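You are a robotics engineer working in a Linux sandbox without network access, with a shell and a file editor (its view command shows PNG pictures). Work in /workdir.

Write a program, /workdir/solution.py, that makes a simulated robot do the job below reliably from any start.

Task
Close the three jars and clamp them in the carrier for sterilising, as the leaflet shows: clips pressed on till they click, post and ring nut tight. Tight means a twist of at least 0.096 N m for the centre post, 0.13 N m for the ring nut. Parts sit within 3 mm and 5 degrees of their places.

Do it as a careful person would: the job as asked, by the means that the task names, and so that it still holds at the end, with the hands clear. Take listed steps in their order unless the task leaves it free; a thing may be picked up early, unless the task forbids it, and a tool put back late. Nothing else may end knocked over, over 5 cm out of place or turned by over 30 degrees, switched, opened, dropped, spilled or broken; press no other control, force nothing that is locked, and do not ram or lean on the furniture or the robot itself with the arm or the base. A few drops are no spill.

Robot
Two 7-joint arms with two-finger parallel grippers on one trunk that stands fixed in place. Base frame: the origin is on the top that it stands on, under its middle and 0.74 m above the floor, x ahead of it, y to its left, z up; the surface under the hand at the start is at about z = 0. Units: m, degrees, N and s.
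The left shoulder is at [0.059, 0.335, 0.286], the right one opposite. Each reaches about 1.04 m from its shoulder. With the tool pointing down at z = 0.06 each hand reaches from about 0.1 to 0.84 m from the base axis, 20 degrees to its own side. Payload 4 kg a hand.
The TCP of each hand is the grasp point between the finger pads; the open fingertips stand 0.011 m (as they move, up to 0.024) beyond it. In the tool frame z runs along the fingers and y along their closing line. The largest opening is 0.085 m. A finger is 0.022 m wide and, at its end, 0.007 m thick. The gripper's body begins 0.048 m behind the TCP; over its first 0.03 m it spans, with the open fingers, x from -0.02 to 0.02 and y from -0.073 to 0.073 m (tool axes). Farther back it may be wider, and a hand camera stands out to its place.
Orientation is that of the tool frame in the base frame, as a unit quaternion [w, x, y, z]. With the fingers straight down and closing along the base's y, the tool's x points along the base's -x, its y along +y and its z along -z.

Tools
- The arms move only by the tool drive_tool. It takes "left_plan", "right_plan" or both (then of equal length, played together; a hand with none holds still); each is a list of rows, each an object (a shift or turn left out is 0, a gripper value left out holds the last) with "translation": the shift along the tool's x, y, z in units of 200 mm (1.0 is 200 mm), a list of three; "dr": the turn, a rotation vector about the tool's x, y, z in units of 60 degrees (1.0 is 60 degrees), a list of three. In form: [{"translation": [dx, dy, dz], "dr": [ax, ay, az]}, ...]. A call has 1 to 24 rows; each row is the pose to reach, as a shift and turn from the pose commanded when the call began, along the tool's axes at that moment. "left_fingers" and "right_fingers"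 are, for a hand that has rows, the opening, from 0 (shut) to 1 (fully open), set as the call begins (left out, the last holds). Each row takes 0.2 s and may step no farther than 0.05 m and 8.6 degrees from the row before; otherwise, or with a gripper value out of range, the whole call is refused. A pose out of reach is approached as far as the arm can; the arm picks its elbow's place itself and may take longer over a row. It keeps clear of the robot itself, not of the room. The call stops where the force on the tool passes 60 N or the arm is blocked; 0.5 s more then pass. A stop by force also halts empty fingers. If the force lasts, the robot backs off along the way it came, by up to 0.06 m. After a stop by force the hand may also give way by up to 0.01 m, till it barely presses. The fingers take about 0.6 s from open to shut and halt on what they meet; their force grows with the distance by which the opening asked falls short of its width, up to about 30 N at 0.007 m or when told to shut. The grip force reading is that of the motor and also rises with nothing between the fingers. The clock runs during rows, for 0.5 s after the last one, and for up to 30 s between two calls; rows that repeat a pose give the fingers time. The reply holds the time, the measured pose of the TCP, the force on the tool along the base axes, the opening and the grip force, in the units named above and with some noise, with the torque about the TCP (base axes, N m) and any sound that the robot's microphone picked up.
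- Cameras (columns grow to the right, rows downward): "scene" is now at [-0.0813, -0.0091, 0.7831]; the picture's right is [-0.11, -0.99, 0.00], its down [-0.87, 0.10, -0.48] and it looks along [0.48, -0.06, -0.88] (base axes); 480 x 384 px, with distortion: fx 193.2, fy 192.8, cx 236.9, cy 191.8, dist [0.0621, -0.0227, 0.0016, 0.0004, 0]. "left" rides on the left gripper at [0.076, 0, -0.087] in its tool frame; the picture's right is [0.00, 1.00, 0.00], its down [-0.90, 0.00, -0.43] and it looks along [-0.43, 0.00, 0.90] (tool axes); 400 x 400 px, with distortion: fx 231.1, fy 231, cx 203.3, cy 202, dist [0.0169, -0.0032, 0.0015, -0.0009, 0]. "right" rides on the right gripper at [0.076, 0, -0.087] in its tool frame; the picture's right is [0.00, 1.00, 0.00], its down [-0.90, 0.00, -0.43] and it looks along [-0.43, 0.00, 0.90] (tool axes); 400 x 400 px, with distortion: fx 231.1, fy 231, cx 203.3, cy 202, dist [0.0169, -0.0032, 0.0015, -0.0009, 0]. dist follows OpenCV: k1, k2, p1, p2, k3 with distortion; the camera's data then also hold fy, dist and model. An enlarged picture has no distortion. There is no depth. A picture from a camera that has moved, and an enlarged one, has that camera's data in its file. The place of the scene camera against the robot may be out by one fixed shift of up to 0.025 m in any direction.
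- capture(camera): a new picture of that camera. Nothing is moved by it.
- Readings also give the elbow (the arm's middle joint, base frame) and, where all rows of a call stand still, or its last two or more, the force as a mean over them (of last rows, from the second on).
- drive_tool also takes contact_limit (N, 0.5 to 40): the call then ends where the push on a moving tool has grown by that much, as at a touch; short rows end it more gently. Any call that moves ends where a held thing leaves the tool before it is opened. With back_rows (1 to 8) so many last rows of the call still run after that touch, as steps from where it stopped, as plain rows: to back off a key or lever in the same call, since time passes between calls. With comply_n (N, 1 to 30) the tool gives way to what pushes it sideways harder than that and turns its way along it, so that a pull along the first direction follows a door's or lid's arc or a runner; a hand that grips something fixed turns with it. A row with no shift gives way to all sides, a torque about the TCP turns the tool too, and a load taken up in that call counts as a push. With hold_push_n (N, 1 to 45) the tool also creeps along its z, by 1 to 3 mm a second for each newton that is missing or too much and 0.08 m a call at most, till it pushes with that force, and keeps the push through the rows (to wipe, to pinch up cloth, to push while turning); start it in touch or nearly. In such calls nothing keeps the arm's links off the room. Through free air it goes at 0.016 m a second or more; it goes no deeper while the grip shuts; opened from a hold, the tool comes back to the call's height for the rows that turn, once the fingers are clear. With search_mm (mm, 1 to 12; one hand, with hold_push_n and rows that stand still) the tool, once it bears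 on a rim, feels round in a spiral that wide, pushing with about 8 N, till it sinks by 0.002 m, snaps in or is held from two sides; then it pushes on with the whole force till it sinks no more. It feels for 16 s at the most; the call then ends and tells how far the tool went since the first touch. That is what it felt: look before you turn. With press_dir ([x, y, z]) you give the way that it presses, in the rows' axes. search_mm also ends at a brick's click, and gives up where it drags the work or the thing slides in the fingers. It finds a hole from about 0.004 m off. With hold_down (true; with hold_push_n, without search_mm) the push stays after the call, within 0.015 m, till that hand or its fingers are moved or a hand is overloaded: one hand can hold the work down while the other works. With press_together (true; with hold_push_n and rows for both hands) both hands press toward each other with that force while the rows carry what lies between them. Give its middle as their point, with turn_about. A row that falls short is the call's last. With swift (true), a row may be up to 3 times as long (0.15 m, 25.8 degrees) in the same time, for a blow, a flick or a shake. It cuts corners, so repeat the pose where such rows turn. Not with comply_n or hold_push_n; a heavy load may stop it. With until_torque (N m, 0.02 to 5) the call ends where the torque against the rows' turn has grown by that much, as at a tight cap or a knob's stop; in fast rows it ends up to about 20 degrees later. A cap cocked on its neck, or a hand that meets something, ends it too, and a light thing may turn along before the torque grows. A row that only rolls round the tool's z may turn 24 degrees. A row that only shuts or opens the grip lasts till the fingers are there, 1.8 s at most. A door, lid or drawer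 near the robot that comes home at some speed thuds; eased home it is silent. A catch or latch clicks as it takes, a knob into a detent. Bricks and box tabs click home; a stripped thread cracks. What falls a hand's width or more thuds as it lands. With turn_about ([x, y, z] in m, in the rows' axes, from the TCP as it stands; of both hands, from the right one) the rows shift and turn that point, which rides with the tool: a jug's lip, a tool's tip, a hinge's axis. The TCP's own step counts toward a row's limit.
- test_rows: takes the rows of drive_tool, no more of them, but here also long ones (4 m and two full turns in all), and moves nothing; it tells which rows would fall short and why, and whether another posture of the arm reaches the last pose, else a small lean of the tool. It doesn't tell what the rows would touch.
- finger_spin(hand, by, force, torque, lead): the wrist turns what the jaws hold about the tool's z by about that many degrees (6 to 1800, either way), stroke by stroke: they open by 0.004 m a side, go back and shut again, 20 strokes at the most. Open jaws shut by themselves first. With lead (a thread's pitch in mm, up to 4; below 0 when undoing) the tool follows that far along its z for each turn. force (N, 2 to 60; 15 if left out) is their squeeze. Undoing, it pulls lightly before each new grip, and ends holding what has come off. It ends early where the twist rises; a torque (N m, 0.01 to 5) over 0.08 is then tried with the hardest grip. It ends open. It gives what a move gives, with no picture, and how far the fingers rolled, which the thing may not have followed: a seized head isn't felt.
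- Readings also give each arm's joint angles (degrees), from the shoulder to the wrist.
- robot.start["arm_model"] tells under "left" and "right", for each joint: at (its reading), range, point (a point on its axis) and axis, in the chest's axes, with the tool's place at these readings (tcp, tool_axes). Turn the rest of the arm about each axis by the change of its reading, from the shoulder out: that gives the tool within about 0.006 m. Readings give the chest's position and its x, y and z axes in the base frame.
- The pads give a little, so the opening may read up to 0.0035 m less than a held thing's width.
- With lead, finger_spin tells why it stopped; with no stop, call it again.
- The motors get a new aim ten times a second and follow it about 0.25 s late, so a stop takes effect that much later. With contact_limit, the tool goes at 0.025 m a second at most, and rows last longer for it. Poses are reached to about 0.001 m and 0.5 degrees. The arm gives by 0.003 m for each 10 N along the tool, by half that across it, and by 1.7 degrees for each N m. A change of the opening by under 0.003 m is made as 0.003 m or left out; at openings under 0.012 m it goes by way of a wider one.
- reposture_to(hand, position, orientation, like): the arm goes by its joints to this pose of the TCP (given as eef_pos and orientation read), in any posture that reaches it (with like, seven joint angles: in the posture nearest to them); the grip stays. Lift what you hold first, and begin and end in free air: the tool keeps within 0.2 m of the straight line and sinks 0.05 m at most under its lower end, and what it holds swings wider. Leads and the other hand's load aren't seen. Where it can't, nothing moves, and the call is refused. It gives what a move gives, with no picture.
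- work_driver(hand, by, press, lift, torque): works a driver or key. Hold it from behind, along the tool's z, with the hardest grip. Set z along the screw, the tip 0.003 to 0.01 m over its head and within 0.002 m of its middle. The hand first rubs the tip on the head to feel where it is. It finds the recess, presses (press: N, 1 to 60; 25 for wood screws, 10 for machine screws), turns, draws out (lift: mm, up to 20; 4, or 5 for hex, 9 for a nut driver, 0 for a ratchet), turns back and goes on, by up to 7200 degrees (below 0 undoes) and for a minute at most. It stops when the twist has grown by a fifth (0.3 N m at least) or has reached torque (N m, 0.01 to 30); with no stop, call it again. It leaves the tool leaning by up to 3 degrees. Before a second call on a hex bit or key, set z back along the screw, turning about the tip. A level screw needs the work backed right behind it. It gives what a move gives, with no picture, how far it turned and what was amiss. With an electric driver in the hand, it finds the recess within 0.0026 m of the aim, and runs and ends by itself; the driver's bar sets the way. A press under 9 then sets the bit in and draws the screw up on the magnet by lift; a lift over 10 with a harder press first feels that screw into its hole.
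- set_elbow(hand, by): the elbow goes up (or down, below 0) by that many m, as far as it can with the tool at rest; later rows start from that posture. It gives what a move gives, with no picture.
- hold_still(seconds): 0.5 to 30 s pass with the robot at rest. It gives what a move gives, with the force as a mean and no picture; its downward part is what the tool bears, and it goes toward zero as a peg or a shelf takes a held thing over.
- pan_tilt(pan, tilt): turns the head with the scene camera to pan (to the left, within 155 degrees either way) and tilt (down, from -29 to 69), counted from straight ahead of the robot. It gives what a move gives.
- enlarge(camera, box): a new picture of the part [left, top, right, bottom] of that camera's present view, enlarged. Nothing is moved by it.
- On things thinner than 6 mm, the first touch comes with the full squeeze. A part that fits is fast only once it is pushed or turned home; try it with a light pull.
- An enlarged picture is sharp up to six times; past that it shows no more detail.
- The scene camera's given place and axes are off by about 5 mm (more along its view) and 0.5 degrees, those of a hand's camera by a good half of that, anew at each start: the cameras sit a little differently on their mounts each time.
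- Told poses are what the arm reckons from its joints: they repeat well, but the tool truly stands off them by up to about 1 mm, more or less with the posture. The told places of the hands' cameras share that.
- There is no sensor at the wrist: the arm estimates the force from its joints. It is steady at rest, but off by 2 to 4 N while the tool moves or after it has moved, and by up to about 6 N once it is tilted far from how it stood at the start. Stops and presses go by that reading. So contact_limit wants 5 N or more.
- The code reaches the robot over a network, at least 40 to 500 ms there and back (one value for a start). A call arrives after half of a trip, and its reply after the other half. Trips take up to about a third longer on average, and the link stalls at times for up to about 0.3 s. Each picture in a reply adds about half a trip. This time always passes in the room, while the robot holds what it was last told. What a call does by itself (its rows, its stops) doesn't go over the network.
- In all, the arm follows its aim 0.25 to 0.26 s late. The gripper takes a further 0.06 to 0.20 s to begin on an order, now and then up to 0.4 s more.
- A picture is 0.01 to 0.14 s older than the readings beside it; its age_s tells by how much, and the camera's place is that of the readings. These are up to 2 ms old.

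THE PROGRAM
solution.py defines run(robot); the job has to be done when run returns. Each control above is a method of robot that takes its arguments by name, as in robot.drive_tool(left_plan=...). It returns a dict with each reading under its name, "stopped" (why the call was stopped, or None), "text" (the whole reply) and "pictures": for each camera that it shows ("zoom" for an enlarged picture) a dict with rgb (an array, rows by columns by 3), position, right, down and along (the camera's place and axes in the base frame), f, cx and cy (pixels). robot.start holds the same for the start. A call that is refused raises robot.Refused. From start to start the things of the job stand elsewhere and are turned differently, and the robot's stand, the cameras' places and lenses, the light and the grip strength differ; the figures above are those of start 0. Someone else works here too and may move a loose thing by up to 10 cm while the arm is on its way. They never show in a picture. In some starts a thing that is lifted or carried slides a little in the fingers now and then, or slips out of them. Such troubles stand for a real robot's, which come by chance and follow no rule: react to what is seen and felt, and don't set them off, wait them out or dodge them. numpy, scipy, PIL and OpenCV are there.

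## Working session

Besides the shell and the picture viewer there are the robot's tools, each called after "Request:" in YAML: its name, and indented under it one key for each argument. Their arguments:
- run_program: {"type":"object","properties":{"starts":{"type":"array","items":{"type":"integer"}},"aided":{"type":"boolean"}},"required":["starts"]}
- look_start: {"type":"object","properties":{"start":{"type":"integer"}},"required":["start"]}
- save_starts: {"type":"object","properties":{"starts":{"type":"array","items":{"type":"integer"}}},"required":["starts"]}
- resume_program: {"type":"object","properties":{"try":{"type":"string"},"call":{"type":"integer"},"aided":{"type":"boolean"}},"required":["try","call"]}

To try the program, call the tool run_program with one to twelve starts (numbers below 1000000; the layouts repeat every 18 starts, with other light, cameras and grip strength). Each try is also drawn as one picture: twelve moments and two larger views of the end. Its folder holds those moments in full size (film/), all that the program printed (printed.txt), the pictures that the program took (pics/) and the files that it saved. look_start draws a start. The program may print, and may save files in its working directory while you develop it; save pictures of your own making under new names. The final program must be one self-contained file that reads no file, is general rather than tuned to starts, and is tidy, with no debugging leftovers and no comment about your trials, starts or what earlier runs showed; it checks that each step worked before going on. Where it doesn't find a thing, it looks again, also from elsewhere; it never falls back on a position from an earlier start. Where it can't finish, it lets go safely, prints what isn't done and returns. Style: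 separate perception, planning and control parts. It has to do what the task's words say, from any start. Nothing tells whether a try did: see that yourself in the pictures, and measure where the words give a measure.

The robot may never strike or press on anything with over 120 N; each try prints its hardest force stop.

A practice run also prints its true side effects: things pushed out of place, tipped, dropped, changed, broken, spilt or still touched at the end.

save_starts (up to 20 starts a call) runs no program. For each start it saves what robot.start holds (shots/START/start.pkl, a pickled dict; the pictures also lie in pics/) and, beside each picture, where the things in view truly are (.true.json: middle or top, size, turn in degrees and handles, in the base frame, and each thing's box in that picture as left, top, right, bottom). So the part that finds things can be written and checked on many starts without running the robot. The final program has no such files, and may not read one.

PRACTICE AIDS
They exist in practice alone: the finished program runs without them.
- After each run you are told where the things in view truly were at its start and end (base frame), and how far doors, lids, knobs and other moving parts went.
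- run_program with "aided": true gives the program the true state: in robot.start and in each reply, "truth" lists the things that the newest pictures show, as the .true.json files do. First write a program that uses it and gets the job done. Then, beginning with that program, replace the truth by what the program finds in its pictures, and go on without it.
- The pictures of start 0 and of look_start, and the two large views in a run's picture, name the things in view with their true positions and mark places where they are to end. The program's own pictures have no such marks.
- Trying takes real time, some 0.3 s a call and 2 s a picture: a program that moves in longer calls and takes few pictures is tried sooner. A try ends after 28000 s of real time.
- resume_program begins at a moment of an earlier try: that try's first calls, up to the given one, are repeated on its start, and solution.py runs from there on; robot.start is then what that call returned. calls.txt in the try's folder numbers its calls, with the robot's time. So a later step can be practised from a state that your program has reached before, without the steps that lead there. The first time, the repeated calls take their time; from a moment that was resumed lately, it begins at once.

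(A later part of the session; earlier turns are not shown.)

```bash
cd /workdir && cat src/00_head.py src/10_geometry.py src/20_parts.py src/40_kin.py
```

```text
"""Closes three jars and clamps them in the sterilising carrier.

The steps follow the leaflet: centre post, jars, seals, lids, clips, holder, ring nut.
Lengths are in metres and angles in degrees; a pose is a 4 x 4 matrix in the base frame.
"""
import itertools

import cv2
import numpy as np
from scipy import ndimage
from scipy.optimize import least_squares
from scipy.spatial.transform import Rotation

MM = 0.001
X, Y, Z = np.eye(3)


class Setback(Exception):
    """A step did not work out, but may be tried again."""


# ======================================================================================
# Geometry
# ======================================================================================

def norm(v):
    return np.linalg.norm(v, axis=-1)


def unit(v):
    v = np.asarray(v, float)
    return v / np.maximum(norm(v), 1e-12)[..., None]


def wrap(angle, period=360.0):
    return (angle + period / 2) % period - period / 2


def heading(angle):
    return np.array([np.cos(np.radians(angle)), np.sin(np.radians(angle)), 0.0])


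def bearing(v):
    return np.degrees(np.arctan2(v[1], v[0]))


def angle_between(a, b):
    return np.degrees(np.arccos(np.clip(np.sum(unit(a) * unit(b), axis=-1), -1, 1)))


def shift(x, y=None, z=None):
    pose = np.eye(4)
    pose[:3, 3] = x if y is None else (x, y, z)
    return pose


def turn(axis, angle):
    pose = np.eye(4)
    pose[:3, :3] = Rotation.from_rotvec(unit(axis) * np.radians(angle)).as_matrix()
    return pose


def frame(origin, y_axis, z_axis):
    """The pose with this z axis and a y axis as near to the given one as can be."""
    z_axis = unit(z_axis)
    x_axis = unit(np.cross(y_axis, z_axis))
    pose = shift(origin)
    pose[:3, :3] = np.c_[x_axis, np.cross(z_axis, x_axis), z_axis]
    return pose


def inverse(pose):
    return np.linalg.inv(pose)


def carry(pose, points):
    """Points (n, 3) moved by a pose, or by each of a stack of poses."""
    points = np.asarray(points, float)
    moved = points @ np.swapaxes(pose[..., :3, :3], -1, -2)
    return moved + (pose[..., None, :3, 3] if points.ndim > 1 else pose[..., :3, 3])


def twist(vector):
    """The small move given by a shift and a rotation vector (radians)."""
    pose = shift(vector[:3])
    pose[:3, :3] = Rotation.from_rotvec(vector[3:]).as_matrix()
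    return pose


def turn_vector(a, b):
    """The rotation vector, in the axes of a, that turns pose a into pose b."""
    return Rotation.from_matrix(a[:3, :3].T @ b[:3, :3]).as_rotvec(degrees=True)


def gap(a, b):
    """The distance and the angle between two poses."""
    return norm(a[:3, 3] - b[:3, 3]), norm(turn_vector(a, b))


def turned_about(pose, point, axis, angle):
    return shift(point) @ turn(axis, angle) @ shift(-np.asarray(point)) @ pose


def line(a, b, step=0.04, angle=7.5, extra_turns=0):
    """Evenly spaced poses from just after a to b; whole turns about the vertical may be added."""
    swing = Rotation.from_matrix(b[:3, :3] @ a[:3, :3].T)
    spin = 2 * np.degrees(np.arctan2(*swing.as_quat(canonical=True)[2:]))
    lean = (Rotation.from_euler("z", -spin, degrees=True) * swing).as_rotvec(degrees=True)
    spin += 360 * extra_turns
    count = max(norm(b[:3, 3] - a[:3, 3]) / step, np.hypot(spin, norm(lean)) / angle, 1)
    share = np.linspace(0, 1, int(np.ceil(count - 1e-6)) + 1)[1:, None]
    turns = (Rotation.from_rotvec(share * spin * Z, degrees=True)
             * Rotation.from_rotvec(share * lean, degrees=True))
    poses = np.tile(np.eye(4), (len(share), 1, 1))
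    poses[:, :3, :3] = turns.as_matrix() @ a[:3, :3]
    poses[:, :3, 3] = a[:3, 3] + share * (b[:3, 3] - a[:3, 3])
    return poses


def polyline(poses, **spacing):
    return np.concatenate([line(a, b, **spacing) for a, b in zip(poses, poses[1:])])


class Box:
    """A box given by its extents along the axes of a pose."""

    def __init__(self, xs, ys, zs, pose=np.eye(4), scale=1.0):
        low, high = np.sort(np.array([xs, ys, zs], float) * scale).T
        self.half = (high - low) / 2
        self.pose = pose @ shift((high + low) / 2)

    def distance(self, points):
        beyond = np.abs((points - self.pose[:3, 3]) @ self.pose[:3, :3]) - self.half
        return norm(np.maximum(beyond, 0)) + np.minimum(beyond.max(-1), 0)

    def corners(self):
        return carry(self.pose, np.array(list(itertools.product((-1, 1), repeat=3))) * self.half)

    def surface(self, spacing):
        ticks = [np.linspace(-h, h, int(np.ceil(2 * h / spacing)) + 1) for h in self.half]
        grid = np.stack(np.meshgrid(*ticks), -1).reshape(-1, 3)
        return carry(self.pose, grid[(np.abs(grid) > self.half - 1e-9).any(1)])


def nearest(solids, points):
    """The signed distance from each point to the nearest of some solids."""
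    return np.min([solid.distance(points) for solid in solids], axis=0)


BOARD_TOP = 0.01
BOARD_EXTENTS = ((-0.15, 0.15), (-0.35, 0.35), (0, BOARD_TOP))
# ======================================================================================
# Planning: the arm
# ======================================================================================

def skew(v):
    return np.cross(np.eye(3), v)


def about(axis, angles):
    """Rotation matrices about one axis, for an array of angles in radians."""
    k = skew(axis)
    return np.eye(3) + np.sin(angles)[..., None, None] * k + (1 - np.cos(angles))[..., None, None] * (k @ k)


class Kinematics:
    """One seven-joint arm. Postures are arrays (n, 7) of joint angles."""

    def __init__(self, model, chest):
        self.rest = np.array(model["at"])
        self.low, self.high = np.array(model["range"]).T
        self.points = carry(chest, model["point"])
        self.axes = unit(np.array(model["axis"]) @ chest[:3, :3].T)
        self.tool = chest @ frame(model["tcp"], *model["tool_axes"][1:])
        upright, points, axes = (part[0] for part in self.forward(np.zeros((1, 7))))
        self.upright = upright[:3, :3]
        self.signs = np.sign(axes.sum(1))
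        self.shoulder = points[1]
        self.lengths = norm(np.diff([points[1], points[3], points[5], upright[:3, 3]], axis=0))

    def forward(self, postures):
        """The tool's poses, and a point on each joint's axis with that axis."""
        angles = np.radians(postures - self.rest)
        rot, origin = np.tile(np.eye(3), (len(angles), 1, 1)), np.zeros((len(angles), 3))
        points, axes = [], []
        for joint, (point, axis) in enumerate(zip(self.points, self.axes)):
            points.append(rot @ point + origin)
            axes.append(rot @ axis)
            rot = rot @ about(axis, angles[:, joint])
            origin = points[-1] - rot @ point
        poses = np.tile(np.eye(4), (len(angles), 1, 1))
        poses[:, :3, :3], poses[:, :3, 3] = rot, origin
        return poses @ self.tool, np.stack(points, 1), np.stack(axes, 1)

    def nudge(self, postures, target):
        """The least joint motion towards a pose, and how far off the tool was before it."""
        tool, points, axes = self.forward(postures)
        spin = np.cross(tool[:, :3, :3], target[..., :3, :3], axis=-2).sum(-1) / 2
        error = np.c_[target[..., :3, 3] - tool[:, :3, 3], spin]
        levers = np.concatenate([np.cross(axes, tool[:, None, :3, 3] - points), axes], -1)
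        weights = np.linalg.solve(np.swapaxes(levers, 1, 2) @ levers + 2e-5 * np.eye(6), error[..., None])
        return postures + np.degrees(levers @ weights)[..., 0], norm(error)

    def follow(self, postures, path):
        """How the arm, from each posture, takes a path of poses: (n, rows, 7), and whether it can."""
        trace, able = [], np.ones(len(postures), bool)
        for target in path:
            before = postures
            for _ in range(3):
                postures, error = self.nudge(postures, target)
            able &= (error < 0.003) & (np.abs(postures - before).max(1) < 35)
            trace.append(postures)
        return np.stack(trace, 1), able

    def slack(self, postures):
        """The distance to the nearest joint stop."""
        return np.minimum(postures - self.low, self.high - postures).min(-1)

    def postures(self, target, swivel_step=12):
        """A spread of postures that reach a pose."""
        upper, fore, hand = self.lengths
        reach = target[:3, 3] - hand * target[:3, 2] - self.shoulder
        span = norm(reach)
        if not abs(upper - fore) < span < upper + fore:
            return np.zeros((0, 7))
        along = (span ** 2 + upper ** 2 - fore ** 2) / (2 * span)
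        across = frame(self.shoulder, Z, reach)[:3, :2]
        swivel = np.radians(np.arange(-90, 91, swivel_step))
        elbow = along * unit(reach) + np.sqrt(upper ** 2 - along ** 2) * np.c_[np.sin(swivel), np.cos(swivel)] @ across.T
        found = []
        for shoulder_side, wrist_side in itertools.product((1, -1), repeat=2):
            rot, angles = np.tile(np.eye(3), (len(elbow), 1, 1)), []
            for link, side in ((elbow, shoulder_side), (reach - elbow, 1), (target[:3, 2], wrist_side)):
                x, y, z = np.einsum("nji,nj->in", rot, np.broadcast_to(unit(link), elbow.shape))
                angles += [np.arctan2(side * y, side * x), side * np.arccos(np.clip(z, -1, 1))]
                rot = rot @ about(Z, angles[-2]) @ about(Y, angles[-1])
            rest = np.swapaxes(rot, 1, 2) @ target[:3, :3] @ self.upright.T
            angles.append(np.arctan2(rest[:, 1, 0], rest[:, 0, 0]))
            found.append(np.degrees(angles).T * self.signs)
        found = np.concatenate(found)
        found = found[self.slack(found) > -3]
        for _ in range(4):
            found, error = self.nudge(found, target)
        return found[(error < 0.001) & (self.slack(found) > 0)]
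```

```bash
cd /workdir && cat src/42_space.py src/50_arm.py
```

```text
# ======================================================================================
# Planning: free space and routes
# ======================================================================================

FULL_OPENING = 0.085


def fingertip(opening):
    """How far the fingertips stand beyond the TCP; they swing forward as they close."""
    link = 57.15 * MM
    sine = opening / (2 * link) - 0.094
    return 11 * MM + link * (np.sqrt(1 - sine ** 2) - 0.759)


def hand_solids(opening):
    """The gripper with its camera and wrist, in the tool frame."""
    half, tip = opening / 2 / MM, fingertip(opening) / MM
    extents = [((-25, 25), (-40, 40), (-48, -75)), ((-39, 39), (-42, 42), (-72, -300)),
               ((-60, 0), (-20, 20), (-80, -140)), ((50, 102), (-26, 26), (-76, -135)), ((0, 88), (-47, 47), (-130, -200))]
    for side in (1, -1):
        extents += [((-11, 11), (side * half, side * (half + 7.5)), (tip, tip - 38)),
                    ((-8, 8), (side * half, side * (half + 14)), (tip - 4, tip - 34)),
                    ((-15, 15), (side * half, side * (half + 34)), (tip - 31, tip - 48)),
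                    ((-20, 20), (side * max(half - 14, 0), side * max(half + 34, 60)), (tip - 44, -60)),
                    ((-20, 20), (0, side * max(half + 34, 69)), (-48, -105))]
    return [Box(*e, scale=MM) for e in extents]


def booth_solids(board):
    """The furniture round the work board, whose frame lies on the table under the board's middle."""
    leaflet = board @ shift(0.155, 0, 0) @ turn(Y, 36)
    return [Box((-0.21, 0.45), (-0.388, -0.44), (0, 1.0), board),  # side wall
            Box((-0.21, -0.16), (-0.372, -0.44), (0, 1.0), board),  # its front post
            Box((-0.20, -0.11), (-0.44, -0.55), (0.40, 0.78), board),  # towel
            Box((-0.19, -0.12), (-0.44, -1.1), (0.72, 0.78), board),  # towel rail
            Box((0.365, 0.45), (-0.44, 0.65), (0, 1.0), board),  # back wall
            Box((-0.30, 0.45), (-0.46, 0.65), (0.96, 1.1), board),  # roof
            Box((0, 0.2), (-0.39, 0.075), (0, 0.34), leaflet),
            Box((0.01, 0.26), (0.37, 0.62), (0, 0.08), board)]  # cloth


MAST = [Box((-0.15, 0.07), (-0.055, 0.055), (0, 0.06)), Box((-0.15, 0.04), (-0.04, 0.04), (0, 0.9))]


class Load:
    """What a hand is like as it moves: its opening, and the part in it with its pose in the tool frame."""

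    def __init__(self, opening, part=None, hold=None):
        self.opening, self.part, self.hold = opening, part, hold
        self.solids = hand_solids(opening)
        self.corners = np.concatenate([solid.corners() for solid in self.solids])
        self.cargo = carry(hold, part.kind.outline) if part else np.zeros((0, 3))


class Workspace:
    """Everything that an arm has to keep clear of."""

    LINK_BALLS = [(1, 3, share, 0.058) for share in (0.25, 0.45, 0.65, 0.85)] + [(1, 3, 1.0, 0.072)] \
        + [(3, 5, share, 0.052) for share in (0.25, 0.5, 0.75)] + [(3, 5, 1.0, 0.06), (5, 6, 0.5, 0.047), (5, 6, 1.0, 0.044)]
    HAND_BALLS = [(0, 0, -0.1, 0.055), (0, 0, -0.02, 0.055), (0, 0.04, -0.06, 0.04), (0, -0.04, -0.06, 0.04),
                  (0.08, 0, -0.11, 0.055)]

    def __init__(self, arms):
        self.arms, self.parts = arms, []
        self.furniture = list(MAST)
        self.ground = [Box((-0.1, 0.9), (-0.5, 0.6), (-0.1, 0))]

    def furnish(self, board):
        self.furniture = MAST + booth_solids(board)
        self.ground = self.ground[:1] + [Box(*BOARD_EXTENTS, board)]

    def balls(self, arm, postures):
        """The tool's poses, and spheres that cover the arm's links and then its hand."""
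        tool, points, _ = arm.kinematics.forward(postures)
        links = [points[:, a] + share * (points[:, b] - points[:, a]) for a, b, share, _ in self.LINK_BALLS]
        hand = np.array(self.HAND_BALLS)
        centres = np.concatenate([np.stack(links, 1), carry(tool, hand[:, :3])], 1)
        return tool, centres, np.r_[[ball[3] for ball in self.LINK_BALLS], hand[:, 3]]

    def arm_room(self, arm, postures):
        """The clearance of the arm's links from the furniture and the parts, and of all of it from the robot."""
        _, centres, radii = self.balls(arm, postures)
        count = len(self.LINK_BALLS)
        solids = self.furniture + self.ground + [part.bounds() for part in self.standing()]
        room = (nearest(solids, centres[:, :count]) - radii[:count]).min(1)
        for other in self.arms:
            x, y, z = other.kinematics.shoulder
            column = Box((x - 0.06, x + 0.06), (y - 0.07, y + 0.07), (0, z + 0.06))
            room = np.minimum(room, (column.distance(centres[:, 7:]) - radii[7:]).min(1))
            if other is not arm:
                spacing = norm(centres[:, :, None] - self.balls(other, other.posture[None])[1][0])
                room = np.minimum(room, (spacing - radii - radii[:, None]).min((1, 2)) - 0.02)
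        own = norm(centres[:, count:, None] - centres[:, None, :4]) - radii[:4] - radii[count:, None]
        return np.minimum(room, own.min((1, 2)))

    def standing(self, without=()):
        return [part for part in self.parts if part.pose is not None and not part.held and part not in without]

    def hand_room(self, tools, load, without=(), ground=True):
        """The clearance of the hand alone at each of a stack of tool poses."""
        room = nearest(self.furniture + self.ground * ground, carry(tools, load.corners)).min(1)
        for part in self.standing(without):
            near = np.flatnonzero(nearest(load.solids, carry(inverse(tools), part.middle())) < part.kind.radius + 0.03)
            if len(near):
                points = carry(inverse(tools[near]) @ part.pose, part.kind.surface)
                room[near] = np.minimum(room[near], nearest(load.solids, points).min(1))
        return np.minimum(room, 0.03)

    def cargo_room(self, tools, load):
        if not load.part:
            return np.full(len(tools), np.inf)
        solids = self.furniture + self.ground + [part.bounds() for part in self.standing()]
        return nearest(solids, carry(tools, load.cargo)).min(1)

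    def room(self, arm, postures, load):
        tools = arm.kinematics.forward(postures)[0]
        return np.min([self.arm_room(arm, postures), self.hand_room(tools, load), self.cargo_room(tools, load)], axis=0)


def keeps_clear(room, margin):
    """Whether a way keeps a margin. It may begin or end with less, if it gets no worse than there."""
    if room.min() >= margin:
        return True
    tight = np.flatnonzero(room < margin)
    lead = tight[tight == np.arange(len(tight))]
    tail = tight[tight == len(room) - len(tight) + np.arange(len(tight))]
    return (len(np.union1d(lead, tail)) == len(tight)
            and all(room[run].min() > min(room[end], room[-1]) - 2 * MM for run, end in ((lead, 0), (tail, -1)) if len(run)))


class Router:
    """Finds ways for one arm. A route is a list of ("rows", poses) and ("joints", posture)."""

    MARGIN = 0.012
    SLACK = 7
    LIFTS = (0.0, 0.24, 0.32)

    def __init__(self, arm, space):
        self.arm, self.space, self.kinematics = arm, space, arm.kinematics
        self.random = np.random.default_rng(0)

    def able_for(self, postures, legs):
        """The cost of starting the short straight legs of a job from each posture; infinite if it fails."""
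        if not len(postures):
            return np.zeros(0)
        trace, able = self.kinematics.follow(postures, polyline([legs[0], *legs], step=0.03))
        room = self.space.arm_room(self.arm, trace.reshape(-1, 7)).reshape(trace.shape[:2]).min(1)
        slack = self.kinematics.slack(trace).min(1)
        cost = 3 * np.maximum(0, 25 - slack) + 3000 * np.maximum(0, 0.035 - room) + 100 * (postures[:, 5] < -10)
        return np.where(able & (slack > self.SLACK) & (room > 0.005), cost, np.inf)

    def effort(self, pose, start):
        """A quick guess at the cost of reaching a pose from a posture, and the posture that would be taken."""
        postures = self.kinematics.postures(pose, swivel_step=18)
        if not len(postures):
            return np.inf, None
        slack, room = self.kinematics.slack(postures), self.space.arm_room(self.arm, postures)
        cost = (np.abs(postures - start).max(1) + 3 * np.maximum(0, 25 - slack) + 3000 * np.maximum(0, 0.035 - room)
                + 100 * (postures[:, 5] < -10))
        cost[(slack < self.SLACK + 1) | (room < 0.006)] = np.inf
        return cost.min(), postures[cost.argmin()]

    @staticmethod
    def raised(pose, height):
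        return shift(0, 0, max(0, height - pose[2, 3])) @ pose

    def straight(self, start, path, load):
        """The posture in which a path of poses ends, or None if it is not free."""
        trace, able = self.kinematics.follow(start[None], path)
        trace = np.r_[start[None], trace[0]]
        slack = self.kinematics.slack(trace)
        if not able[0] or slack.min() < min(self.SLACK, slack[0] - 0.5):
            return None
        share = np.array([0, 1 / 3, 2 / 3])[:, None]
        fine = np.r_[(trace[:-1, None] + share * np.diff(trace, axis=0)[:, None]).reshape(-1, 7), trace[-1:]]
        return trace[-1] if keeps_clear(self.space.room(self.arm, fine, load), self.MARGIN) else None

    def by_rows(self, legs, load):
        here, goal = self.arm.aim, legs[0]
        options = []
        for extra, lift in itertools.product((0, -1, 1), self.LIFTS):
            height = max(lift, min(here[2, 3], goal[2, 3]))
            top, over = self.raised(here, height), self.raised(goal, height)
            rise = line(here, top) if height > here[2, 3] else []
            fall = line(over, goal) if height > goal[2, 3] else []
            options.append(np.array([*rise, *line(top, over, extra_turns=extra), *fall]))
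        for path in sorted(options, key=len):
            end = self.straight(self.arm.posture, path, load) if len(path) < 60 else None
            if end is not None and self.able_for(end[None], legs)[0] < 110:
                return [("rows", path)]
        return None

    def swing_is_free(self, a, b, load):
        postures = np.linspace(a, b, int(np.abs(b - a).max() / 3) + 2)
        return keeps_clear(self.space.room(self.arm, postures, load), self.MARGIN + 0.006)

    def swings(self, start, goal, load, patience):
        """Postures that lead from start to goal by free joint moves (two random trees that meet)."""
        if self.swing_is_free(start, goal, load):
            return [goal]
        trees = [[[start]], [[goal]]]
        for attempt in range(patience):
            between = start + self.random.uniform() * (goal - start) + self.random.normal(0, 35, 7)
            between = np.clip(between, self.kinematics.low + 10, self.kinematics.high - 10)
            if self.space.room(self.arm, between[None], load)[0] < 0.02:
                continue
            links = []
            for tree in trees:
                ways = sorted(tree, key=lambda way: np.abs(way[-1] - between).sum() + 60 * len(way))[:3]
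                links.append(next((way for way in ways if self.swing_is_free(way[-1], between, load)), None))
                if links[-1]:
                    tree.append(links[-1] + [between])
            if all(links):
                return links[0][1:] + [between] + links[1][::-1]
        return None

    def by_joints(self, legs, load, patience):
        start, route = self.arm.posture, []
        if self.arm.aim[2, 3] < 0.23:
            path = line(self.arm.aim, self.raised(self.arm.aim, 0.25))
            end = self.straight(start, path, load)
            if end is not None:
                start, route = end, [("rows", path)]
        for lift in (0.25, 0.0):
            above = self.raised(legs[0], lift)
            descent = line(above, legs[0])
            postures = self.kinematics.postures(above)
            cost = self.able_for(postures, [above, *legs]) + np.abs(postures - start).max(1)
            for index in np.argsort(cost)[:4]:
                if np.isfinite(cost[index]) and self.straight(postures[index], descent, load) is not None:
                    swings = self.swings(start, postures[index], load, patience)
                    if swings:
                        return route + [("joints", posture) for posture in swings] + [("rows", descent)]
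        return None

    def route(self, legs, load, patience=40):
        """A way to the first of some poses, arriving in a posture that can go on through the others."""
        return self.by_rows(legs, load) or self.by_joints(legs, load, patience)


# ======================================================================================
# Control: one arm
# ======================================================================================

def read_pose(position, orientation):
    pose = shift(position)
    pose[:3, :3] = Rotation.from_quat(np.roll(orientation, -1)).as_matrix()
    return pose


class Link:
    """The connection to the robot; it keeps the newest readings."""

    def __init__(self, robot):
        self.robot, self.readings = robot, robot.start

    def call(self, name, **arguments):
        reply = getattr(self.robot, name)(**arguments)
        if "left_eef_pos" in reply:
            self.readings = reply
        return reply


class Arm:
    """Moves one arm. aim is the pose last commanded, tool the pose last measured."""

    MAX_ROWS = 24

    def __init__(self, link, side):
        self.link, self.side = link, side
        start = link.robot.start
        chest = frame(start["chest position"], *start["chest axes"][1:])
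        self.kinematics = Kinematics(start["arm_model"][side], chest)
        self.aim = self.tool
        self.load = Load(FULL_OPENING)
        self.router = None

    def reading(self, name):
        return np.array(self.link.readings[f"{self.side}_{name}"])

    @property
    def tool(self):
        return read_pose(self.reading("eef_pos"), self.reading("orientation"))

    @property
    def posture(self):
        return self.reading("joint angles")

    @property
    def opening(self):
        return float(self.reading("opening"))

    @property
    def force(self):
        return self.reading("wrist_force")

    def drive(self, poses, opening=None, **options):
        """Runs through poses as rows and returns the last reply."""
        for first in range(0, len(poses), self.MAX_ROWS):
            batch = poses[first:first + self.MAX_ROWS]
            options[f"{self.side}_plan"] = [
                {"translation": (carry(inverse(self.aim), pose[:3, 3]) / 0.2).tolist(),
                 "dr": (turn_vector(self.aim, pose) / 60).tolist()} for pose in batch]
            if opening is not None:
                options[f"{self.side}_fingers"] = float(np.clip(opening / FULL_OPENING, 0, 1))
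            reply = self.link.call("drive_tool", **options)
            self.aim = batch[-1]
            distance, angle = gap(self.aim, self.tool)
            if reply["stopped"] or "hold_push_n" in options or distance > 4 * MM or angle > 2:
                self.aim = self.tool
            if reply["stopped"]:
                break
        return reply

    def move(self, pose, step=0.04, settle=0, **options):
        return self.drive(list(line(self.aim, pose, step)) + [pose] * settle, **options)

    def stay(self, rows=2, **options):
        return self.drive([self.aim] * rows, **options)

    def swing(self, posture):
        """Goes to a posture by the joints, in stretches short enough to be taken as planned."""
        start = self.posture
        count = int(np.abs((posture - start) * [1, 1, 1, 1, 1, 1, 0.3]).max() / 70) + 1
        for between in np.linspace(start, posture, count + 1)[1:]:
            pose = self.kinematics.forward(between[None])[0][0]
            quaternion = np.roll(Rotation.from_matrix(pose[:3, :3]).as_quat(), 1)
            try:
                reply = self.link.call("reposture_to", hand=self.side, position=pose[:3, 3].tolist(),
                                       orientation=quaternion.tolist(), like=between.tolist())
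            except self.link.robot.Refused as refusal:
                raise Setback(f"the {self.side} arm could not change its posture: {refusal}") from refusal
            self.aim = self.tool if reply["stopped"] else pose
            if reply["stopped"] or np.abs(self.posture - between).max() > 20:
                raise Setback(f"the {self.side} arm did not take the planned posture")

    def travel(self, route, opening=None):
        for how, where in route:
            if how == "joints":
                self.swing(where)
                continue
            reply = self.drive(where, opening)
            if reply["stopped"] or gap(self.aim, where[-1])[0] > 6 * MM:
                raise Setback(f"the {self.side} arm stopped on its way: {reply['stopped']}")

    def go(self, *legs):
        """Goes to the first pose, in a posture from which the others can be reached in turn."""
        route = self.router.route(legs, self.load)
        if not route:
            raise Setback(f"no free way for the {self.side} arm")
        self.travel(route)

    def true_up(self, pose):
        """Takes out the small error with which the arm has come to rest."""
        for _ in range(2):
            distance, angle = gap(pose, self.tool)
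            if distance < 0.45 * MM and angle < 0.4:
                break
            self.aim = self.tool
            self.move(pose, settle=1)

    def set_opening(self, opening):
        self.stay(1, opening=opening)
        self.load = Load(opening)
```

```bash
cd /workdir && cat dev/dbg.py dev/e5.py dev/e6.py build.sh tools/mock.py tools/cam.py tools/mont.py
```

```text
import pickle, time, json
ARM0={'left': {'at': [-8.98, 20.87, -49.32, 84.72, 15.86, 81.61, 139.18], 'range': [[-175.0, 175.0], [-126.0, 126.0], [-175.0, 175.0], [2.0, 145.0], [-175.0, 175.0], [-117.0, 117.0], [-175.0, 175.0]], 'point': [[0.06, 0.33, -0.1283], [0.0592, 0.3353, 0.0], [0.1322, 0.3533, 0.1966], [0.2024, 0.3602, 0.3949], [0.3548, 0.2207, 0.3664], [0.434, 0.1521, 0.351], [0.434, 0.1519, 0.1835]], 'axis': [[0.0, 0.0, -1.0], [-0.156, 0.9878, 0.0], [0.3518, 0.0556, 0.9344], [0.5982, 0.7544, -0.2701], [0.7493, -0.6461, -0.1452], [0.6531, 0.7573, 0.0003], [0.0008, -0.0003, -1.0]], 'slides': [False, False, False, False, False, False, False], 'tcp': [0.4341, 0.1519, 0.0415], 'tool_axes': [[-1.0, -0.0008, -0.0008], [-0.0008, 1.0, -0.0003], [0.0008, -0.0003, -1.0]]}, 'right': {'at': [-13.55, 13.18, -39.65, 98.28, 8.81, 71.7, 151.87], 'range': [[-175.0, 175.0], [-126.0, 126.0], [-175.0, 175.0], [2.0, 145.0], [-175.0, 175.0], [-117.0, 117.0], [-175.0, 175.0]], 'point': [[0.06, -0.33, -0.1283], [0.0587, -0.3352, 0.0], [0.1039, -0.3527, 0.2049], [0.1478, -0.3582, 0.4106], [0.3196, -0.2592, 0.3461], [0.4082, -0.2116, 0.3128], [0.4081, -0.2114, 0.1454]], 'axis': [[0.0, 0.0, 1.0], [0.2342, 0.9722, 0.0], [-0.2217, 0.0534, -0.9736], [-0.4236, 0.8941, 0.1455], [-0.8372, -0.4478, 0.314], [-0.4716, 0.8818, 0.0001], [0.0, -0.0001, 1.0]], 'slides': [False, False, False, False, False, False, False], 'tcp': [0.4081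, -0.2114, 0.0033], 'tool_axes': [[-1.0, -0.0002, 0.0], [-0.0002, 1.0, 0.0001], [0.0, 0.0001, -1.0]]}}
np.set_printoptions(precision=4,suppress=True,linewidth=200)
class Dbg:
    def __init__(s,robot,board=None):
        s.link=Link(robot); s.n=0
        if 'arm_model' not in robot.start:
            robot.start['arm_model']=ARM0
        call=s.link.call
        def counted(name,**k):
            s.n+=1; r=call(name,**k)
            if r.get('stopped') and 'contact_limit' not in k: print('   !! call',s.n,name,r['stopped'])
            return r
        s.link.call=counted
        s.L,s.R=Arm(s.link,'left'),Arm(s.link,'right')
        s.space=Workspace([s.L,s.R])
        for a in (s.L,s.R): a.router=Router(a,s.space)
        s.space.furnish(board if board is not None else shift(0.365,-0.055,0))
    def show(s,a,tag=''):
        r=s.link.readings
        extra=[l for l in r['text'].split('\n') if not l.startswith(('left','right','chest','head','time_s'))]
        print(f"[{s.n}] {tag} t={r['time_s']} p={a.tool[:3,3]} d={((a.tool-a.aim)[:3,3]*1000).round(1)} F={a.force} M={a.reading('moment')} open={a.opening} g={a.reading('gripper_force')} {extra or ''}")
    def zoom(s,a,P,rad):
        d=carry(inverse(a.tool),np.array(P,float))-np.array([0.076,0,-0.087])
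        z=d@np.array([-0.4312,0,0.9023]); u=203+231*d[1]/z; v=202+231*(d@np.array([-0.9023,0,-0.4312]))/z; k=231*rad/z
        u=np.clip(u,min(k,200),400-min(k,200)); v=np.clip(v,min(k,200),400-min(k,200))
        return s.link.call('enlarge',camera=a.side,box=[int(max(0,u-k)),int(max(0,v-k)),int(min(u+k,400)),int(min(v+k,400))])
    def look(s,a,P,yaw,pitch,dist,rad):
        T=ori([0,0,0],yaw,pitch); T[:3,3]=np.array(P)-T[:3,:3]@(np.array([0.076,0,-0.087])+dist*np.array([-0.4312,0,0.9023]))
        a.go(T); return s.zoom(a,P,rad)
    def tr(s,name,cam='scene',r=None):
        r=r or s.link.call('capture',camera=cam); out=[t for t in r.get('truth',[]) if name in t['name']]
        print('   TRUE',name,[(t['centre'],t.get('yaw'),t.get('tilt'),t.get('foot_top_z')) for t in out]); return out
def ori(p,yaw,pitch=0):
    return shift(np.array(p,float))@turn(Z,yaw)@turn(Y,-pitch)@np.diag([-1.,1,-1,1])
def up(T,d): return shift(0,0,d)@T
def run(robot):
    print(list(robot.start.keys()))
    b=Dbg(robot); L,R=b.L,b.R
    C=np.array([0.4029,-0.0529,0]); J=[C+0.057*heading(a) for a in(60,180,300)]
    L.move(up(L.aim,0.12))
    for k,(p,yaw) in enumerate([((0.371,0.096),150),((0.247,0.106),180),((0.47,0.152),150)]):
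        G=ori([*p,0.087],yaw)
        L.go(up(G,0.08),G); L.move(G,opening=0.085,settle=1); L.stay(1,opening=0); b.show(L,'grip')
        L.move(up(G,0.16),settle=2); b.show(L,'lift')
        if k==0: b.zoom(L,[*p,0.21],0.06); b.tr('jar')
        P=ori(J[k]+Z*0.11,[240,180,120][k])
        L.go(up(P,0.13),P); L.move(P,settle=2); b.show(L,'hover')
        L.move(up(P,-0.025),step=0.003,contact_limit=6); b.show(L,'touch')
        L.set_opening(0.085); L.move(up(P,0.1)); b.tr('jar','left')
    b.look(L,J[0]+Z*0.09,-90,40,0.2,0.04)
    b.look(L,J[0]+Z*0.09,150,-25,0.2,0.04)
    G=ori([0.365,0.235,0.0185+fingertip(0.061)],180)
    L.go(up(G,0.08),G); L.move(G,opening=0.075,settle=2)
    for w in (0.064,0.060,0.056):
        L.stay(1,opening=w); b.show(L,'seal grip')
    b.zoom(L,[0.365,0.235,0.02],0.05)
    L.move(up(G,0.1),settle=2); b.show(L,'lift'); b.tr('seal','left')
def run(robot):
    b=Dbg(robot); L,R=b.L,b.R
    C=np.array([0.4029,-0.0529,0]); J=[C+0.057*heading(a) for a in(60,180,300)]
    G=ori([0.365,0.235,0.014+fingertip(0.061)],180)
    L.move(up(G,0.05),opening=0.075); L.move(G,settle=2)
    for w in (0.058,0.054,0.05,0.045):
        L.stay(1,opening=w); b.show(L,'seal grip')
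        L.move(up(G,0.02),settle=1); b.tr('seal',r=b.zoom(L,[0.365,0.235,0.035],0.05)); L.move(G,settle=1)
    L.stay(1,opening=0.075); L.move(up(G,0.06))
    print('tab')
    G=ori([0.269-0.0315-0.011,0.235,0.0165+fingertip(0.012)],180)
    L.move(up(G,0.04),opening=0.025); L.move(G,settle=2); b.show(L,'at tab')
    L.stay(1,opening=0); b.show(L,'tab grip')
    L.move(up(G,0.02),settle=1); b.show(L,'tab lift'); b.tr('seal',r=b.zoom(L,[0.26,0.235,0.035],0.05)); L.move(G,settle=1)
    L.stay(1,opening=0.025); L.move(up(G,0.06))
    print('wall')
    G=ori([0.461,0.235+0.027,0.0183+fingertip(0.007)],180)
    L.move(up(G,0.04),opening=0.018); L.move(G,settle=2); b.show(L,'at wall')
    L.stay(1,opening=0); b.show(L,'wall grip')
    L.move(up(G,0.02),settle=1); b.show(L,'wall lift'); b.tr('seal',r=b.zoom(L,[0.461,0.245,0.035],0.05)); L.move(G,settle=1)
    L.stay(1,opening=0.018); L.move(up(G,0.06))
    for w in (0.0,0.03,0.06,0.085):
        G=ori([0.36,0.12,0.06],180); L.move(G,opening=w,settle=3)
        L.move(up(G,-0.05),step=0.002,contact_limit=5); L.stay(3); b.show(L,'tip %.4f model %.4f'%(L.tool[2,3]-0.01,fingertip(w)))
#!/bin/bash
# build.sh [experiment file]: without one, the final program
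cd /workdir
if [ -n "$1" ]; then cat $(ls src/*.py | grep -v 90_) dev/dbg.py "$@" > solution.py; else cat src/*.py > solution.py; fi
python3 -m py_compile solution.py && rm -rf __pycache__
"""Kinematic stand-in for the robot: python3 tools/mock.py START"""
import pickle,sys,time,numpy as np
from scipy.spatial.transform import Rotation
class Mock:
    class Refused(Exception): pass
    def __init__(s,start,G,verbose=False):
        s.G=G; s.start=pickle.load(open(f'/workdir/shots/{start}/start.pkl','rb')); s.t=0; s.verbose=verbose; s.calls=0
        import json
        s.start['truth']=json.load(open(f'/workdir/shots/{start}/pics/000_scene.true.json'))['things']
        s.k={h:G['Kinematics'](s.start['arm_model'][h],G['shift'](s.start['chest position'])) for h in('left','right')}
        s.q={h:np.array(s.start[h+'_joint angles']) for h in s.k}; s.open={h:0.085 for h in s.k}
        s.aim={h:s.k[h].forward(s.q[h][None])[0][0] for h in s.k}
    def reply(s,dt):
        s.t+=dt; s.calls+=1; r={'stopped':None,'text':'','time_s':round(s.t,1),'pictures':{},'truth':s.start['truth']}
        for h in s.k:
            T=s.k[h].forward(s.q[h][None])[0][0]
            r.update({h+'_eef_pos':T[:3,3].round(4).tolist(),h+'_orientation':np.roll(Rotation.from_matrix(T[:3,:3]).as_quat(),1).round(3).tolist(),h+'_joint angles':s.q[h].round(1).tolist(),h+'_opening':s.open[h],h+'_wrist_force':[0,0,0],h+'_moment':[0,0,0],h+'_gripper_force':0})
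        return r
    def drive_tool(s,**k):
        for h in s.k:
            if h+'_plan' in k:
                rows=k[h+'_plan']; assert 1<=len(rows)<=24; prev=s.aim[h]; A=prev
                for row in rows:
                    T=A@s.G['twist'](np.r_[np.array(row['translation'])*0.2,np.radians(np.array(row['dr'])*60)])
                    d,a=s.G['gap'](prev,T)
                    if d>0.05 or a>8.6: raise s.Refused(f'step {d} {a}')
                    for _ in range(4): s.q[h]=s.k[h].nudge(s.q[h][None],T)[0][0]
                    if s.k[h].slack(s.q[h])<0: print('MOCK joint limit',h,s.q[h].round())
                    prev=T
                s.aim[h]=prev
                if h+'_fingers' in k: s.open[h]=k[h+'_fingers']*0.085
                if s.verbose: print('   drive',h,len(rows),s.q[h].round())
        return s.reply(0.8+0.2*len(rows))
    def reposture_to(s,hand,position,orientation,like):
        d=np.abs(s.q[hand]-like).max(); s.q[hand]=np.array(like); s.aim[hand]=s.k[hand].forward(s.q[hand][None])[0][0]
        if s.verbose: print('   swing',hand,s.q[hand].round())
        return s.reply(1+d/19)
    def __getattr__(s,n): return lambda **k: s.reply(0.5)
if __name__=='__main__':
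    G={}; exec(compile(open('/workdir/solution.py').read(),'solution.py','exec'),G)
    m=Mock(int(sys.argv[1]),G,len(sys.argv)>2); t=time.time(); G['run'](m); print('MOCK done: cpu %.1f sim %.0f calls %d'%(time.time()-t,m.t,m.calls))
import numpy as np, json, cv2
from PIL import Image, ImageDraw
class Cam:
    def __init__(s,path=None,d=None):
        if path:
            d=json.load(open(path.replace('.png','.json'))); s.rgb=np.array(Image.open(path).convert('RGB'))
        else: s.rgb=d['rgb']
        s.p=np.array(d['position']); s.R=np.array([d['right'],d['down'],d['along']]); s.f=d['f']; s.fy=d.get('fy',d['f']); s.c=np.array([d['cx'],d['cy']]); s.k=np.array(d.get('dist',[0]*5),float)
    def proj(s,P):
        q=(np.asarray(P)-s.p)@s.R.T; x=q[...,0]/q[...,2]; y=q[...,1]/q[...,2]; r2=x*x+y*y; k=s.k
        g=1+k[0]*r2+k[1]*r2**2+k[4]*r2**3
        xd=x*g+2*k[2]*x*y+k[3]*(r2+2*x*x); yd=y*g+k[2]*(r2+2*y*y)+2*k[3]*x*y
        return np.stack([s.f*xd+s.c[0],s.fy*yd+s.c[1]],-1)
    def ray(s,uv):
        K=np.array([[s.f,0,s.c[0]],[0,s.fy,s.c[1]],[0,0,1]])
        n=cv2.undistortPoints(np.array(uv,float).reshape(-1,1,2),K,s.k).reshape(-1,2)
        return np.c_[n,np.ones(len(n))]@s.R
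    def onz(s,uv,z):
        r=s.ray(uv); return s.p+r*((z-s.p[2])/r[:,2])[:,None]
def plane(c,o,ex,ey,ur,vr,res,grid,gain=1.0):
    # picture of the plane o+u*ex+v*ey ; u to the right, v up
    us=np.arange(ur[0],ur[1],res); vs=np.arange(vr[1],vr[0],-res)
    U,V=np.meshgrid(us,vs); P=np.array(o)+U[...,None]*np.array(ex)+V[...,None]*np.array(ey)
    uv=c.proj(P).astype(np.float32)
    im=cv2.remap(c.rgb,uv[...,0],uv[...,1],cv2.INTER_CUBIC)
    im=(255*(im/255.)**(1/gain)).astype(np.uint8)
    im=Image.fromarray(im); d=ImageDraw.Draw(im,'RGBA')
    for u in np.arange(np.ceil(ur[0]/grid)*grid,ur[1],grid):
        x=(u-ur[0])/res; d.line([(x,0),(x,im.height)],fill=(0,255,255,70)); d.text((x+2,0),'%g'%round(u*1000),fill=(255,255,0))
    for v in np.arange(np.ceil(vr[0]/grid)*grid,vr[1],grid):
        y=(vr[1]-v)/res; d.line([(0,y),(im.width,y)],fill=(0,255,255,70)); d.text((0,y),'%g'%round(v*1000),fill=(255,255,0))
    return im
def tile(ims,cols,out):
    w=max(i.width for i in ims);h=max(i.height for i in ims); M=Image.new('RGB',(w*cols,h*((len(ims)+cols-1)//cols)))
    for k,i in enumerate(ims): M.paste(i,((k%cols)*w,(k//cols)*h))
    M.save(out)
import sys
from PIL import Image, ImageDraw
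def mont(files,out,cols=2,scale=1.0,label=True):
    ims=[Image.open(f).convert('RGB') for f in files]
    ims=[i.resize((int(i.width*scale),int(i.height*scale)),Image.LANCZOS) for i in ims]
    w=max(i.width for i in ims);h=max(i.height for i in ims)
    rows=(len(ims)+cols-1)//cols
    M=Image.new('RGB',(w*cols,h*rows))
    d=ImageDraw.Draw(M)
    for k,i in enumerate(ims):
        M.paste(i,((k%cols)*w,(k//cols)*h))
        if label:
            p=files[k].split('/')
            d.text(((k%cols)*w+3,(k//cols)*h+3),(p[-3] if len(p)>2 else '')+'/'+p[-1],fill=(255,255,0))
    M.save(out)
if __name__=='__main__':
    mont(sys.argv[4:],sys.argv[1],int(sys.argv[2]),float(sys.argv[3]))
```

View /workdir/start0/pics/000_scene.png

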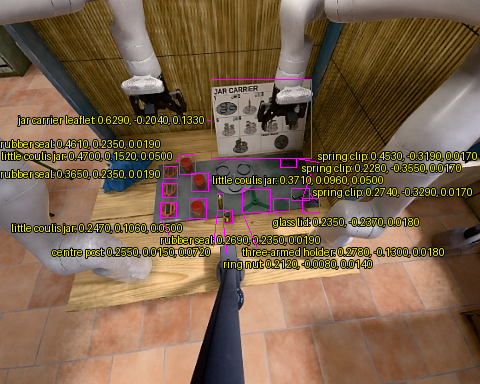

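```bash
cd /workdir && cat runs/011_start0/printed.txt | cut -c1-300; cat runs/010_start0/calls.txt | cut -c1-160 | tail -50; ls runs/011_start0/pics runs/010_start0/pics; ls v
```

```text
[3] seal grip t=264.9 p=[0.3646 0.2345 0.0329] d=[-0.4 -0.5 -0.1] F=[ 0.6 -0.3 -2.3] M=[0.13 0.32 0.11] open=0.0588 g=0.2 
   TRUE seal [([0.269, 0.235, 0.019], -90.0, 0, [0.018, 0.021]), ([0.365, 0.235, 0.019], -90.0, 0, [0.018, 0.021]), ([0.461, 0.235, 0.019], -90.0, 0, [0.018, 0.021])]
[7] seal grip t=270.3 p=[0.3649 0.2347 0.0402] d=[0.1 0.  1.2] F=[-5.7  2.5 18. ] M=[-0.21 -0.2   0.15] open=0.0556 g=5.4 
   !! call 8 drive_tool stopped in row 2 (left hand): the held thing left the tool; the commanded pose is now the measured one
   TRUE seal [([0.269, 0.235, 0.019], -90.0, 0, [0.018, 0.021]), ([0.365, 0.235, 0.019], -90.0, 0, [0.018, 0.021]), ([0.461, 0.235, 0.019], -90.0, 0, [0.018, 0.021])]
[11] seal grip t=274.5 p=[0.3652 0.2348 0.041 ] d=[0.2 0.2 0.9] F=[-5.5 -0.6 19.2] M=[ 0.   -0.01  0.11] open=0.0517 g=10.3 
   !! call 12 drive_tool stopped in row 2 (left hand): the held thing left the tool; the commanded pose is now the measured one
   TRUE seal [([0.269, 0.235, 0.019], -90.0, 0, [0.018, 0.021]), ([0.365, 0.235, 0.019], -90.0, 0, [0.018, 0.021]), ([0.461, 0.235, 0.019], -90.0, 0, [0.018, 0.021])]
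[15] seal grip t=279.3 p=[0.3656 0.2347 0.042 ] d=[0.1 0.3 1.1] F=[-2.6 -0.9 20.1] M=[0.17 0.2  0.06] open=0.0464 g=5.5 
   !! call 16 drive_tool stopped in row 2 (left hand): the held thing left the tool; the commanded pose is now the measured one
   TRUE seal [([0.269, 0.235, 0.019], -90.0, 0, [0.018, 0.021]), ([0.365, 0.235, 0.019], -90.0, 0, [0.018, 0.021]), ([0.461, 0.235, 0.019], -90.0, 0, [0.018, 0.021])]
tab
[22] at tab t=289.1 p=[0.2552 0.235  0.0805] d=[0. 0. 0.] F=[-0.1  0.8 -3.9] M=[-0.15  0.01  0.06] open=0.0252 g=0.0 
[23] tab grip t=290.5 p=[0.2552 0.235  0.0804] d=[ 0.   0.  -0.1] F=[-0.1  0.9 -3.8] M=[-0.16  0.    0.06] open=0.0 g=21.6 
[24] tab lift t=291.8 p=[0.2549 0.2338 0.0797] d=[0. 0. 0.] F=[-0.4  1.2 -3.8] M=[-0.01 -0.01  0.07] open=0.0 g=22.6 
   TRUE seal [([0.269, 0.235, 0.019], -90.0, 0, [0.018, 0.021]), ([0.365, 0.235, 0.019], -90.0, 0, [0.018, 0.021]), ([0.461, 0.235, 0.019], -90.0, 0, [0.018, 0.021])]
wall
[30] at wall t=301.3 p=[0.4602 0.2614 0.0425] d=[-0.8 -0.6 -0.5] F=[ 0.4  0.7 -2.1] M=[-0.15  0.34  0.08] open=0.018 g=0.0 
[31] wall grip t=302.7 p=[0.4604 0.2613 0.0425] d=[-0.6 -0.7 -0.5] F=[ 0.5  0.3 -2.5] M=[-0.15  0.34  0.08] open=0.0 g=23.9 
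[32] wall lift t=304.1 p=[0.4601 0.2613 0.0619] d=[-0.9 -0.7 -1.1] F=[ 0.2  0.3 -1.5] M=[-0.08  0.04 -0.06] open=0.0 g=24.0 
   TRUE seal [([0.269, 0.235, 0.019], -90.0, 0, [0.018, 0.021]), ([0.365, 0.235, 0.019], -90.0, 0, [0.018, 0.021]), ([0.46, 0.242, 0.019], -92.0, 0, [0.018, 0.021])]
[39] tip 0.0243 model 0.0245 t=316.3 p=[0.36   0.1194 0.0343] d=[ 0.2 -0.1  0. ] F=[ 2.   0.  -2.3] M=[-0.02  0.56  0.1 ] open=0.0 g=24.1 
[42] tip 0.0237 model 0.0240 t=323.4 p=[0.36   0.1203 0.0337] d=[0.2 0.  0. ] F=[ 0.3 -0.5 -1.7] M=[-0.12  0.16  0.13] open=0.0299 g=0.0 
[45] tip 0.0191 model 0.0192 t=331.0 p=[0.3595 0.1194 0.0291] d=[0. 0. 0.] F=[-0.2 -0.6 -2.9] M=[-0.05  0.12  0.07] open=0.06 g=0.0 
[48] tip 0.0110 model 0.0111 t=339.4 p=[0.3602 0.1198 0.021 ] d=[0.1 0.1 0. ] F=[-0.5 -0.9 -0.6] M=[0.08 0.1  0.04] open=0.0848 g=1.3 
32 114.3 s capture
33 165.1 s finger_spin
34 165.4 s capture
35 165.9 s capture
36 177.6 s finger_spin
37 179.1 s drive_tool
38 183.1 s drive_tool
39 184.6 s drive_tool
40 186.5 s drive_tool
41 188.6 s drive_tool
42 189.0 s enlarge
43 189.5 s capture
44 192.9 s drive_tool
45 194.9 s drive_tool
46 197.2 s drive_tool
47 198.6 s drive_tool
48 200.2 s drive_tool
49 200.6 s capture
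50 203.4 s drive_tool
51 204.9 s drive_tool
52 206.8 s drive_tool
53 208.9 s drive_tool
54 210.9 s drive_tool
55 212.9 s drive_tool
56 215.2 s drive_tool
57 216.5 s drive_tool
58 218.0 s drive_tool
59 218.4 s capture
60 220.9 s drive_tool
61 222.4 s drive_tool
62 224.4 s drive_tool
63 226.5 s drive_tool
64 228.8 s drive_tool
65 230.9 s drive_tool
66 233.4 s drive_tool
67 234.9 s drive_tool
68 236.5 s drive_tool
69 236.8 s capture
70 242.1 s drive_tool
71 242.4 s enlarge
72 247.2 s drive_tool
73 247.7 s enlarge
74 250.1 s drive_tool
75 251.7 s drive_tool
76 253.0 s drive_tool
77 254.3 s drive_tool
78 255.5 s drive_tool
79 255.9 s enlarge
80 257.9 s drive_tool
81 258.2 s capture
runs/010_start0/pics:
055_zoom.json
055_zoom.png
056_scene.json
056_scene.png
063_left.json
063_left.png
074_left.json
074_left.png
086_left.json
086_left.png
088_zoom.json
088_zoom.png
090_zoom.json
090_zoom.png
097_zoom.json
097_zoom.png
099_left.json
099_left.png

runs/011_start0/pics:
106_zoom.json
106_zoom.png
110_zoom.json
110_zoom.png
115_zoom.json
115_zoom.png
119_zoom.json
119_zoom.png
128_zoom.json
128_zoom.png
136_zoom.json
136_zoom.png
a.png
b.png
c.png
```

```bash
cd /workdir && python3 tools/mont.py v/a.png 3 1.2 runs/011_start0/pics/106_zoom.png runs/011_start0/pics/110_zoom.png runs/011_start0/pics/136_zoom.png runs/010_start0/pics/088_zoom.png runs/010_start0/pics/090_zoom.png runs/010_start0/pics/097_zoom.png; python3 - <<'E'
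import json
for t in json.load(open('/workdir/shots/0/pics/000_scene.true.json'))['things']: print({k:v for k,v in t.items() if k!='box'})
E
```

```text
{'name': 'little coulis jar', 'centre': [0.247, 0.106, 0.05], 'size': [0.062, 0.062, 0.08], 'yaw': 169.0, 'tilt': 0, 'foot_top_z': [0.01, 0.09]}
{'name': 'rubber seal', 'centre': [0.269, 0.235, 0.019], 'size': [0.061, 0.068, 0.002], 'yaw': -90.0, 'tilt': 0, 'foot_top_z': [0.018, 0.021]}
{'name': 'glass lid', 'centre': [0.235, -0.237, 0.018], 'size': [0.061, 0.061, 0.015], 'yaw': -93.0, 'tilt': 0, 'foot_top_z': [0.01, 0.025]}
{'name': 'little coulis jar', 'centre': [0.371, 0.096, 0.05], 'size': [0.062, 0.062, 0.08], 'yaw': -8.0, 'tilt': 0, 'foot_top_z': [0.01, 0.09]}
{'name': 'rubber seal', 'centre': [0.365, 0.235, 0.019], 'size': [0.061, 0.068, 0.002], 'yaw': -90.0, 'tilt': 0, 'foot_top_z': [0.018, 0.021]}
{'name': 'glass lid', 'centre': [0.365, -0.24, 0.018], 'size': [0.061, 0.061, 0.015], 'yaw': -90.0, 'tilt': 0, 'foot_top_z': [0.01, 0.025]}
{'name': 'little coulis jar', 'centre': [0.47, 0.152, 0.05], 'size': [0.062, 0.062, 0.08], 'yaw': -179.0, 'tilt': 0, 'foot_top_z': [0.01, 0.09]}
{'name': 'rubber seal', 'centre': [0.461, 0.235, 0.019], 'size': [0.061, 0.068, 0.002], 'yaw': -90.0, 'tilt': 0, 'foot_top_z': [0.018, 0.021]}
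{'name': 'glass lid', 'centre': [0.461, -0.24, 0.018], 'size': [0.061, 0.061, 0.015], 'yaw': -90.0, 'tilt': 0, 'foot_top_z': [0.01, 0.025]}
{'name': 'three-armed holder', 'centre': [0.278, -0.13, 0.018], 'size': [0.122, 0.106, 0.016], 'yaw': 90.0, 'tilt': 0, 'foot_top_z': [0.01, 0.026]}
{'name': 'spring clip', 'centre': [0.274, -0.329, 0.017], 'size': [0.068, 0.014, 0.04], 'yaw': -70.0, 'tilt': 90, 'foot_top_z': [0.01, 0.024]}
{'name': 'spring clip', 'centre': [0.228, -0.355, 0.017], 'size': [0.068, 0.014, 0.04], 'yaw': 121.0, 'tilt': 90, 'foot_top_z': [0.01, 0.024]}
{'name': 'spring clip', 'centre': [0.453, -0.319, 0.017], 'size': [0.068, 0.014, 0.04], 'yaw': 83.0, 'tilt': 90, 'foot_top_z': [0.01, 0.024]}
{'name': 'centre post', 'centre': [0.255, 0.015, 0.072], 'size': [0.018, 0.018, 0.124], 'yaw': -90.0, 'tilt': 0, 'foot_top_z': [0.01, 0.135]}
{'name': 'ring nut', 'centre': [0.212, -0.008, 0.014], 'size': [0.04, 0.028, 0.054], 'yaw': 88.0, 'tilt': 91, 'foot_top_z': [-0.001, 0.028]}
{'name': 'jar carrier leaflet', 'centre': [0.629, -0.204, 0.133], 'size': [0.42, 0.193, 0.265], 'yaw': -90.0, 'tilt': 0, 'foot_top_z': [0.0, 0.265]}
```

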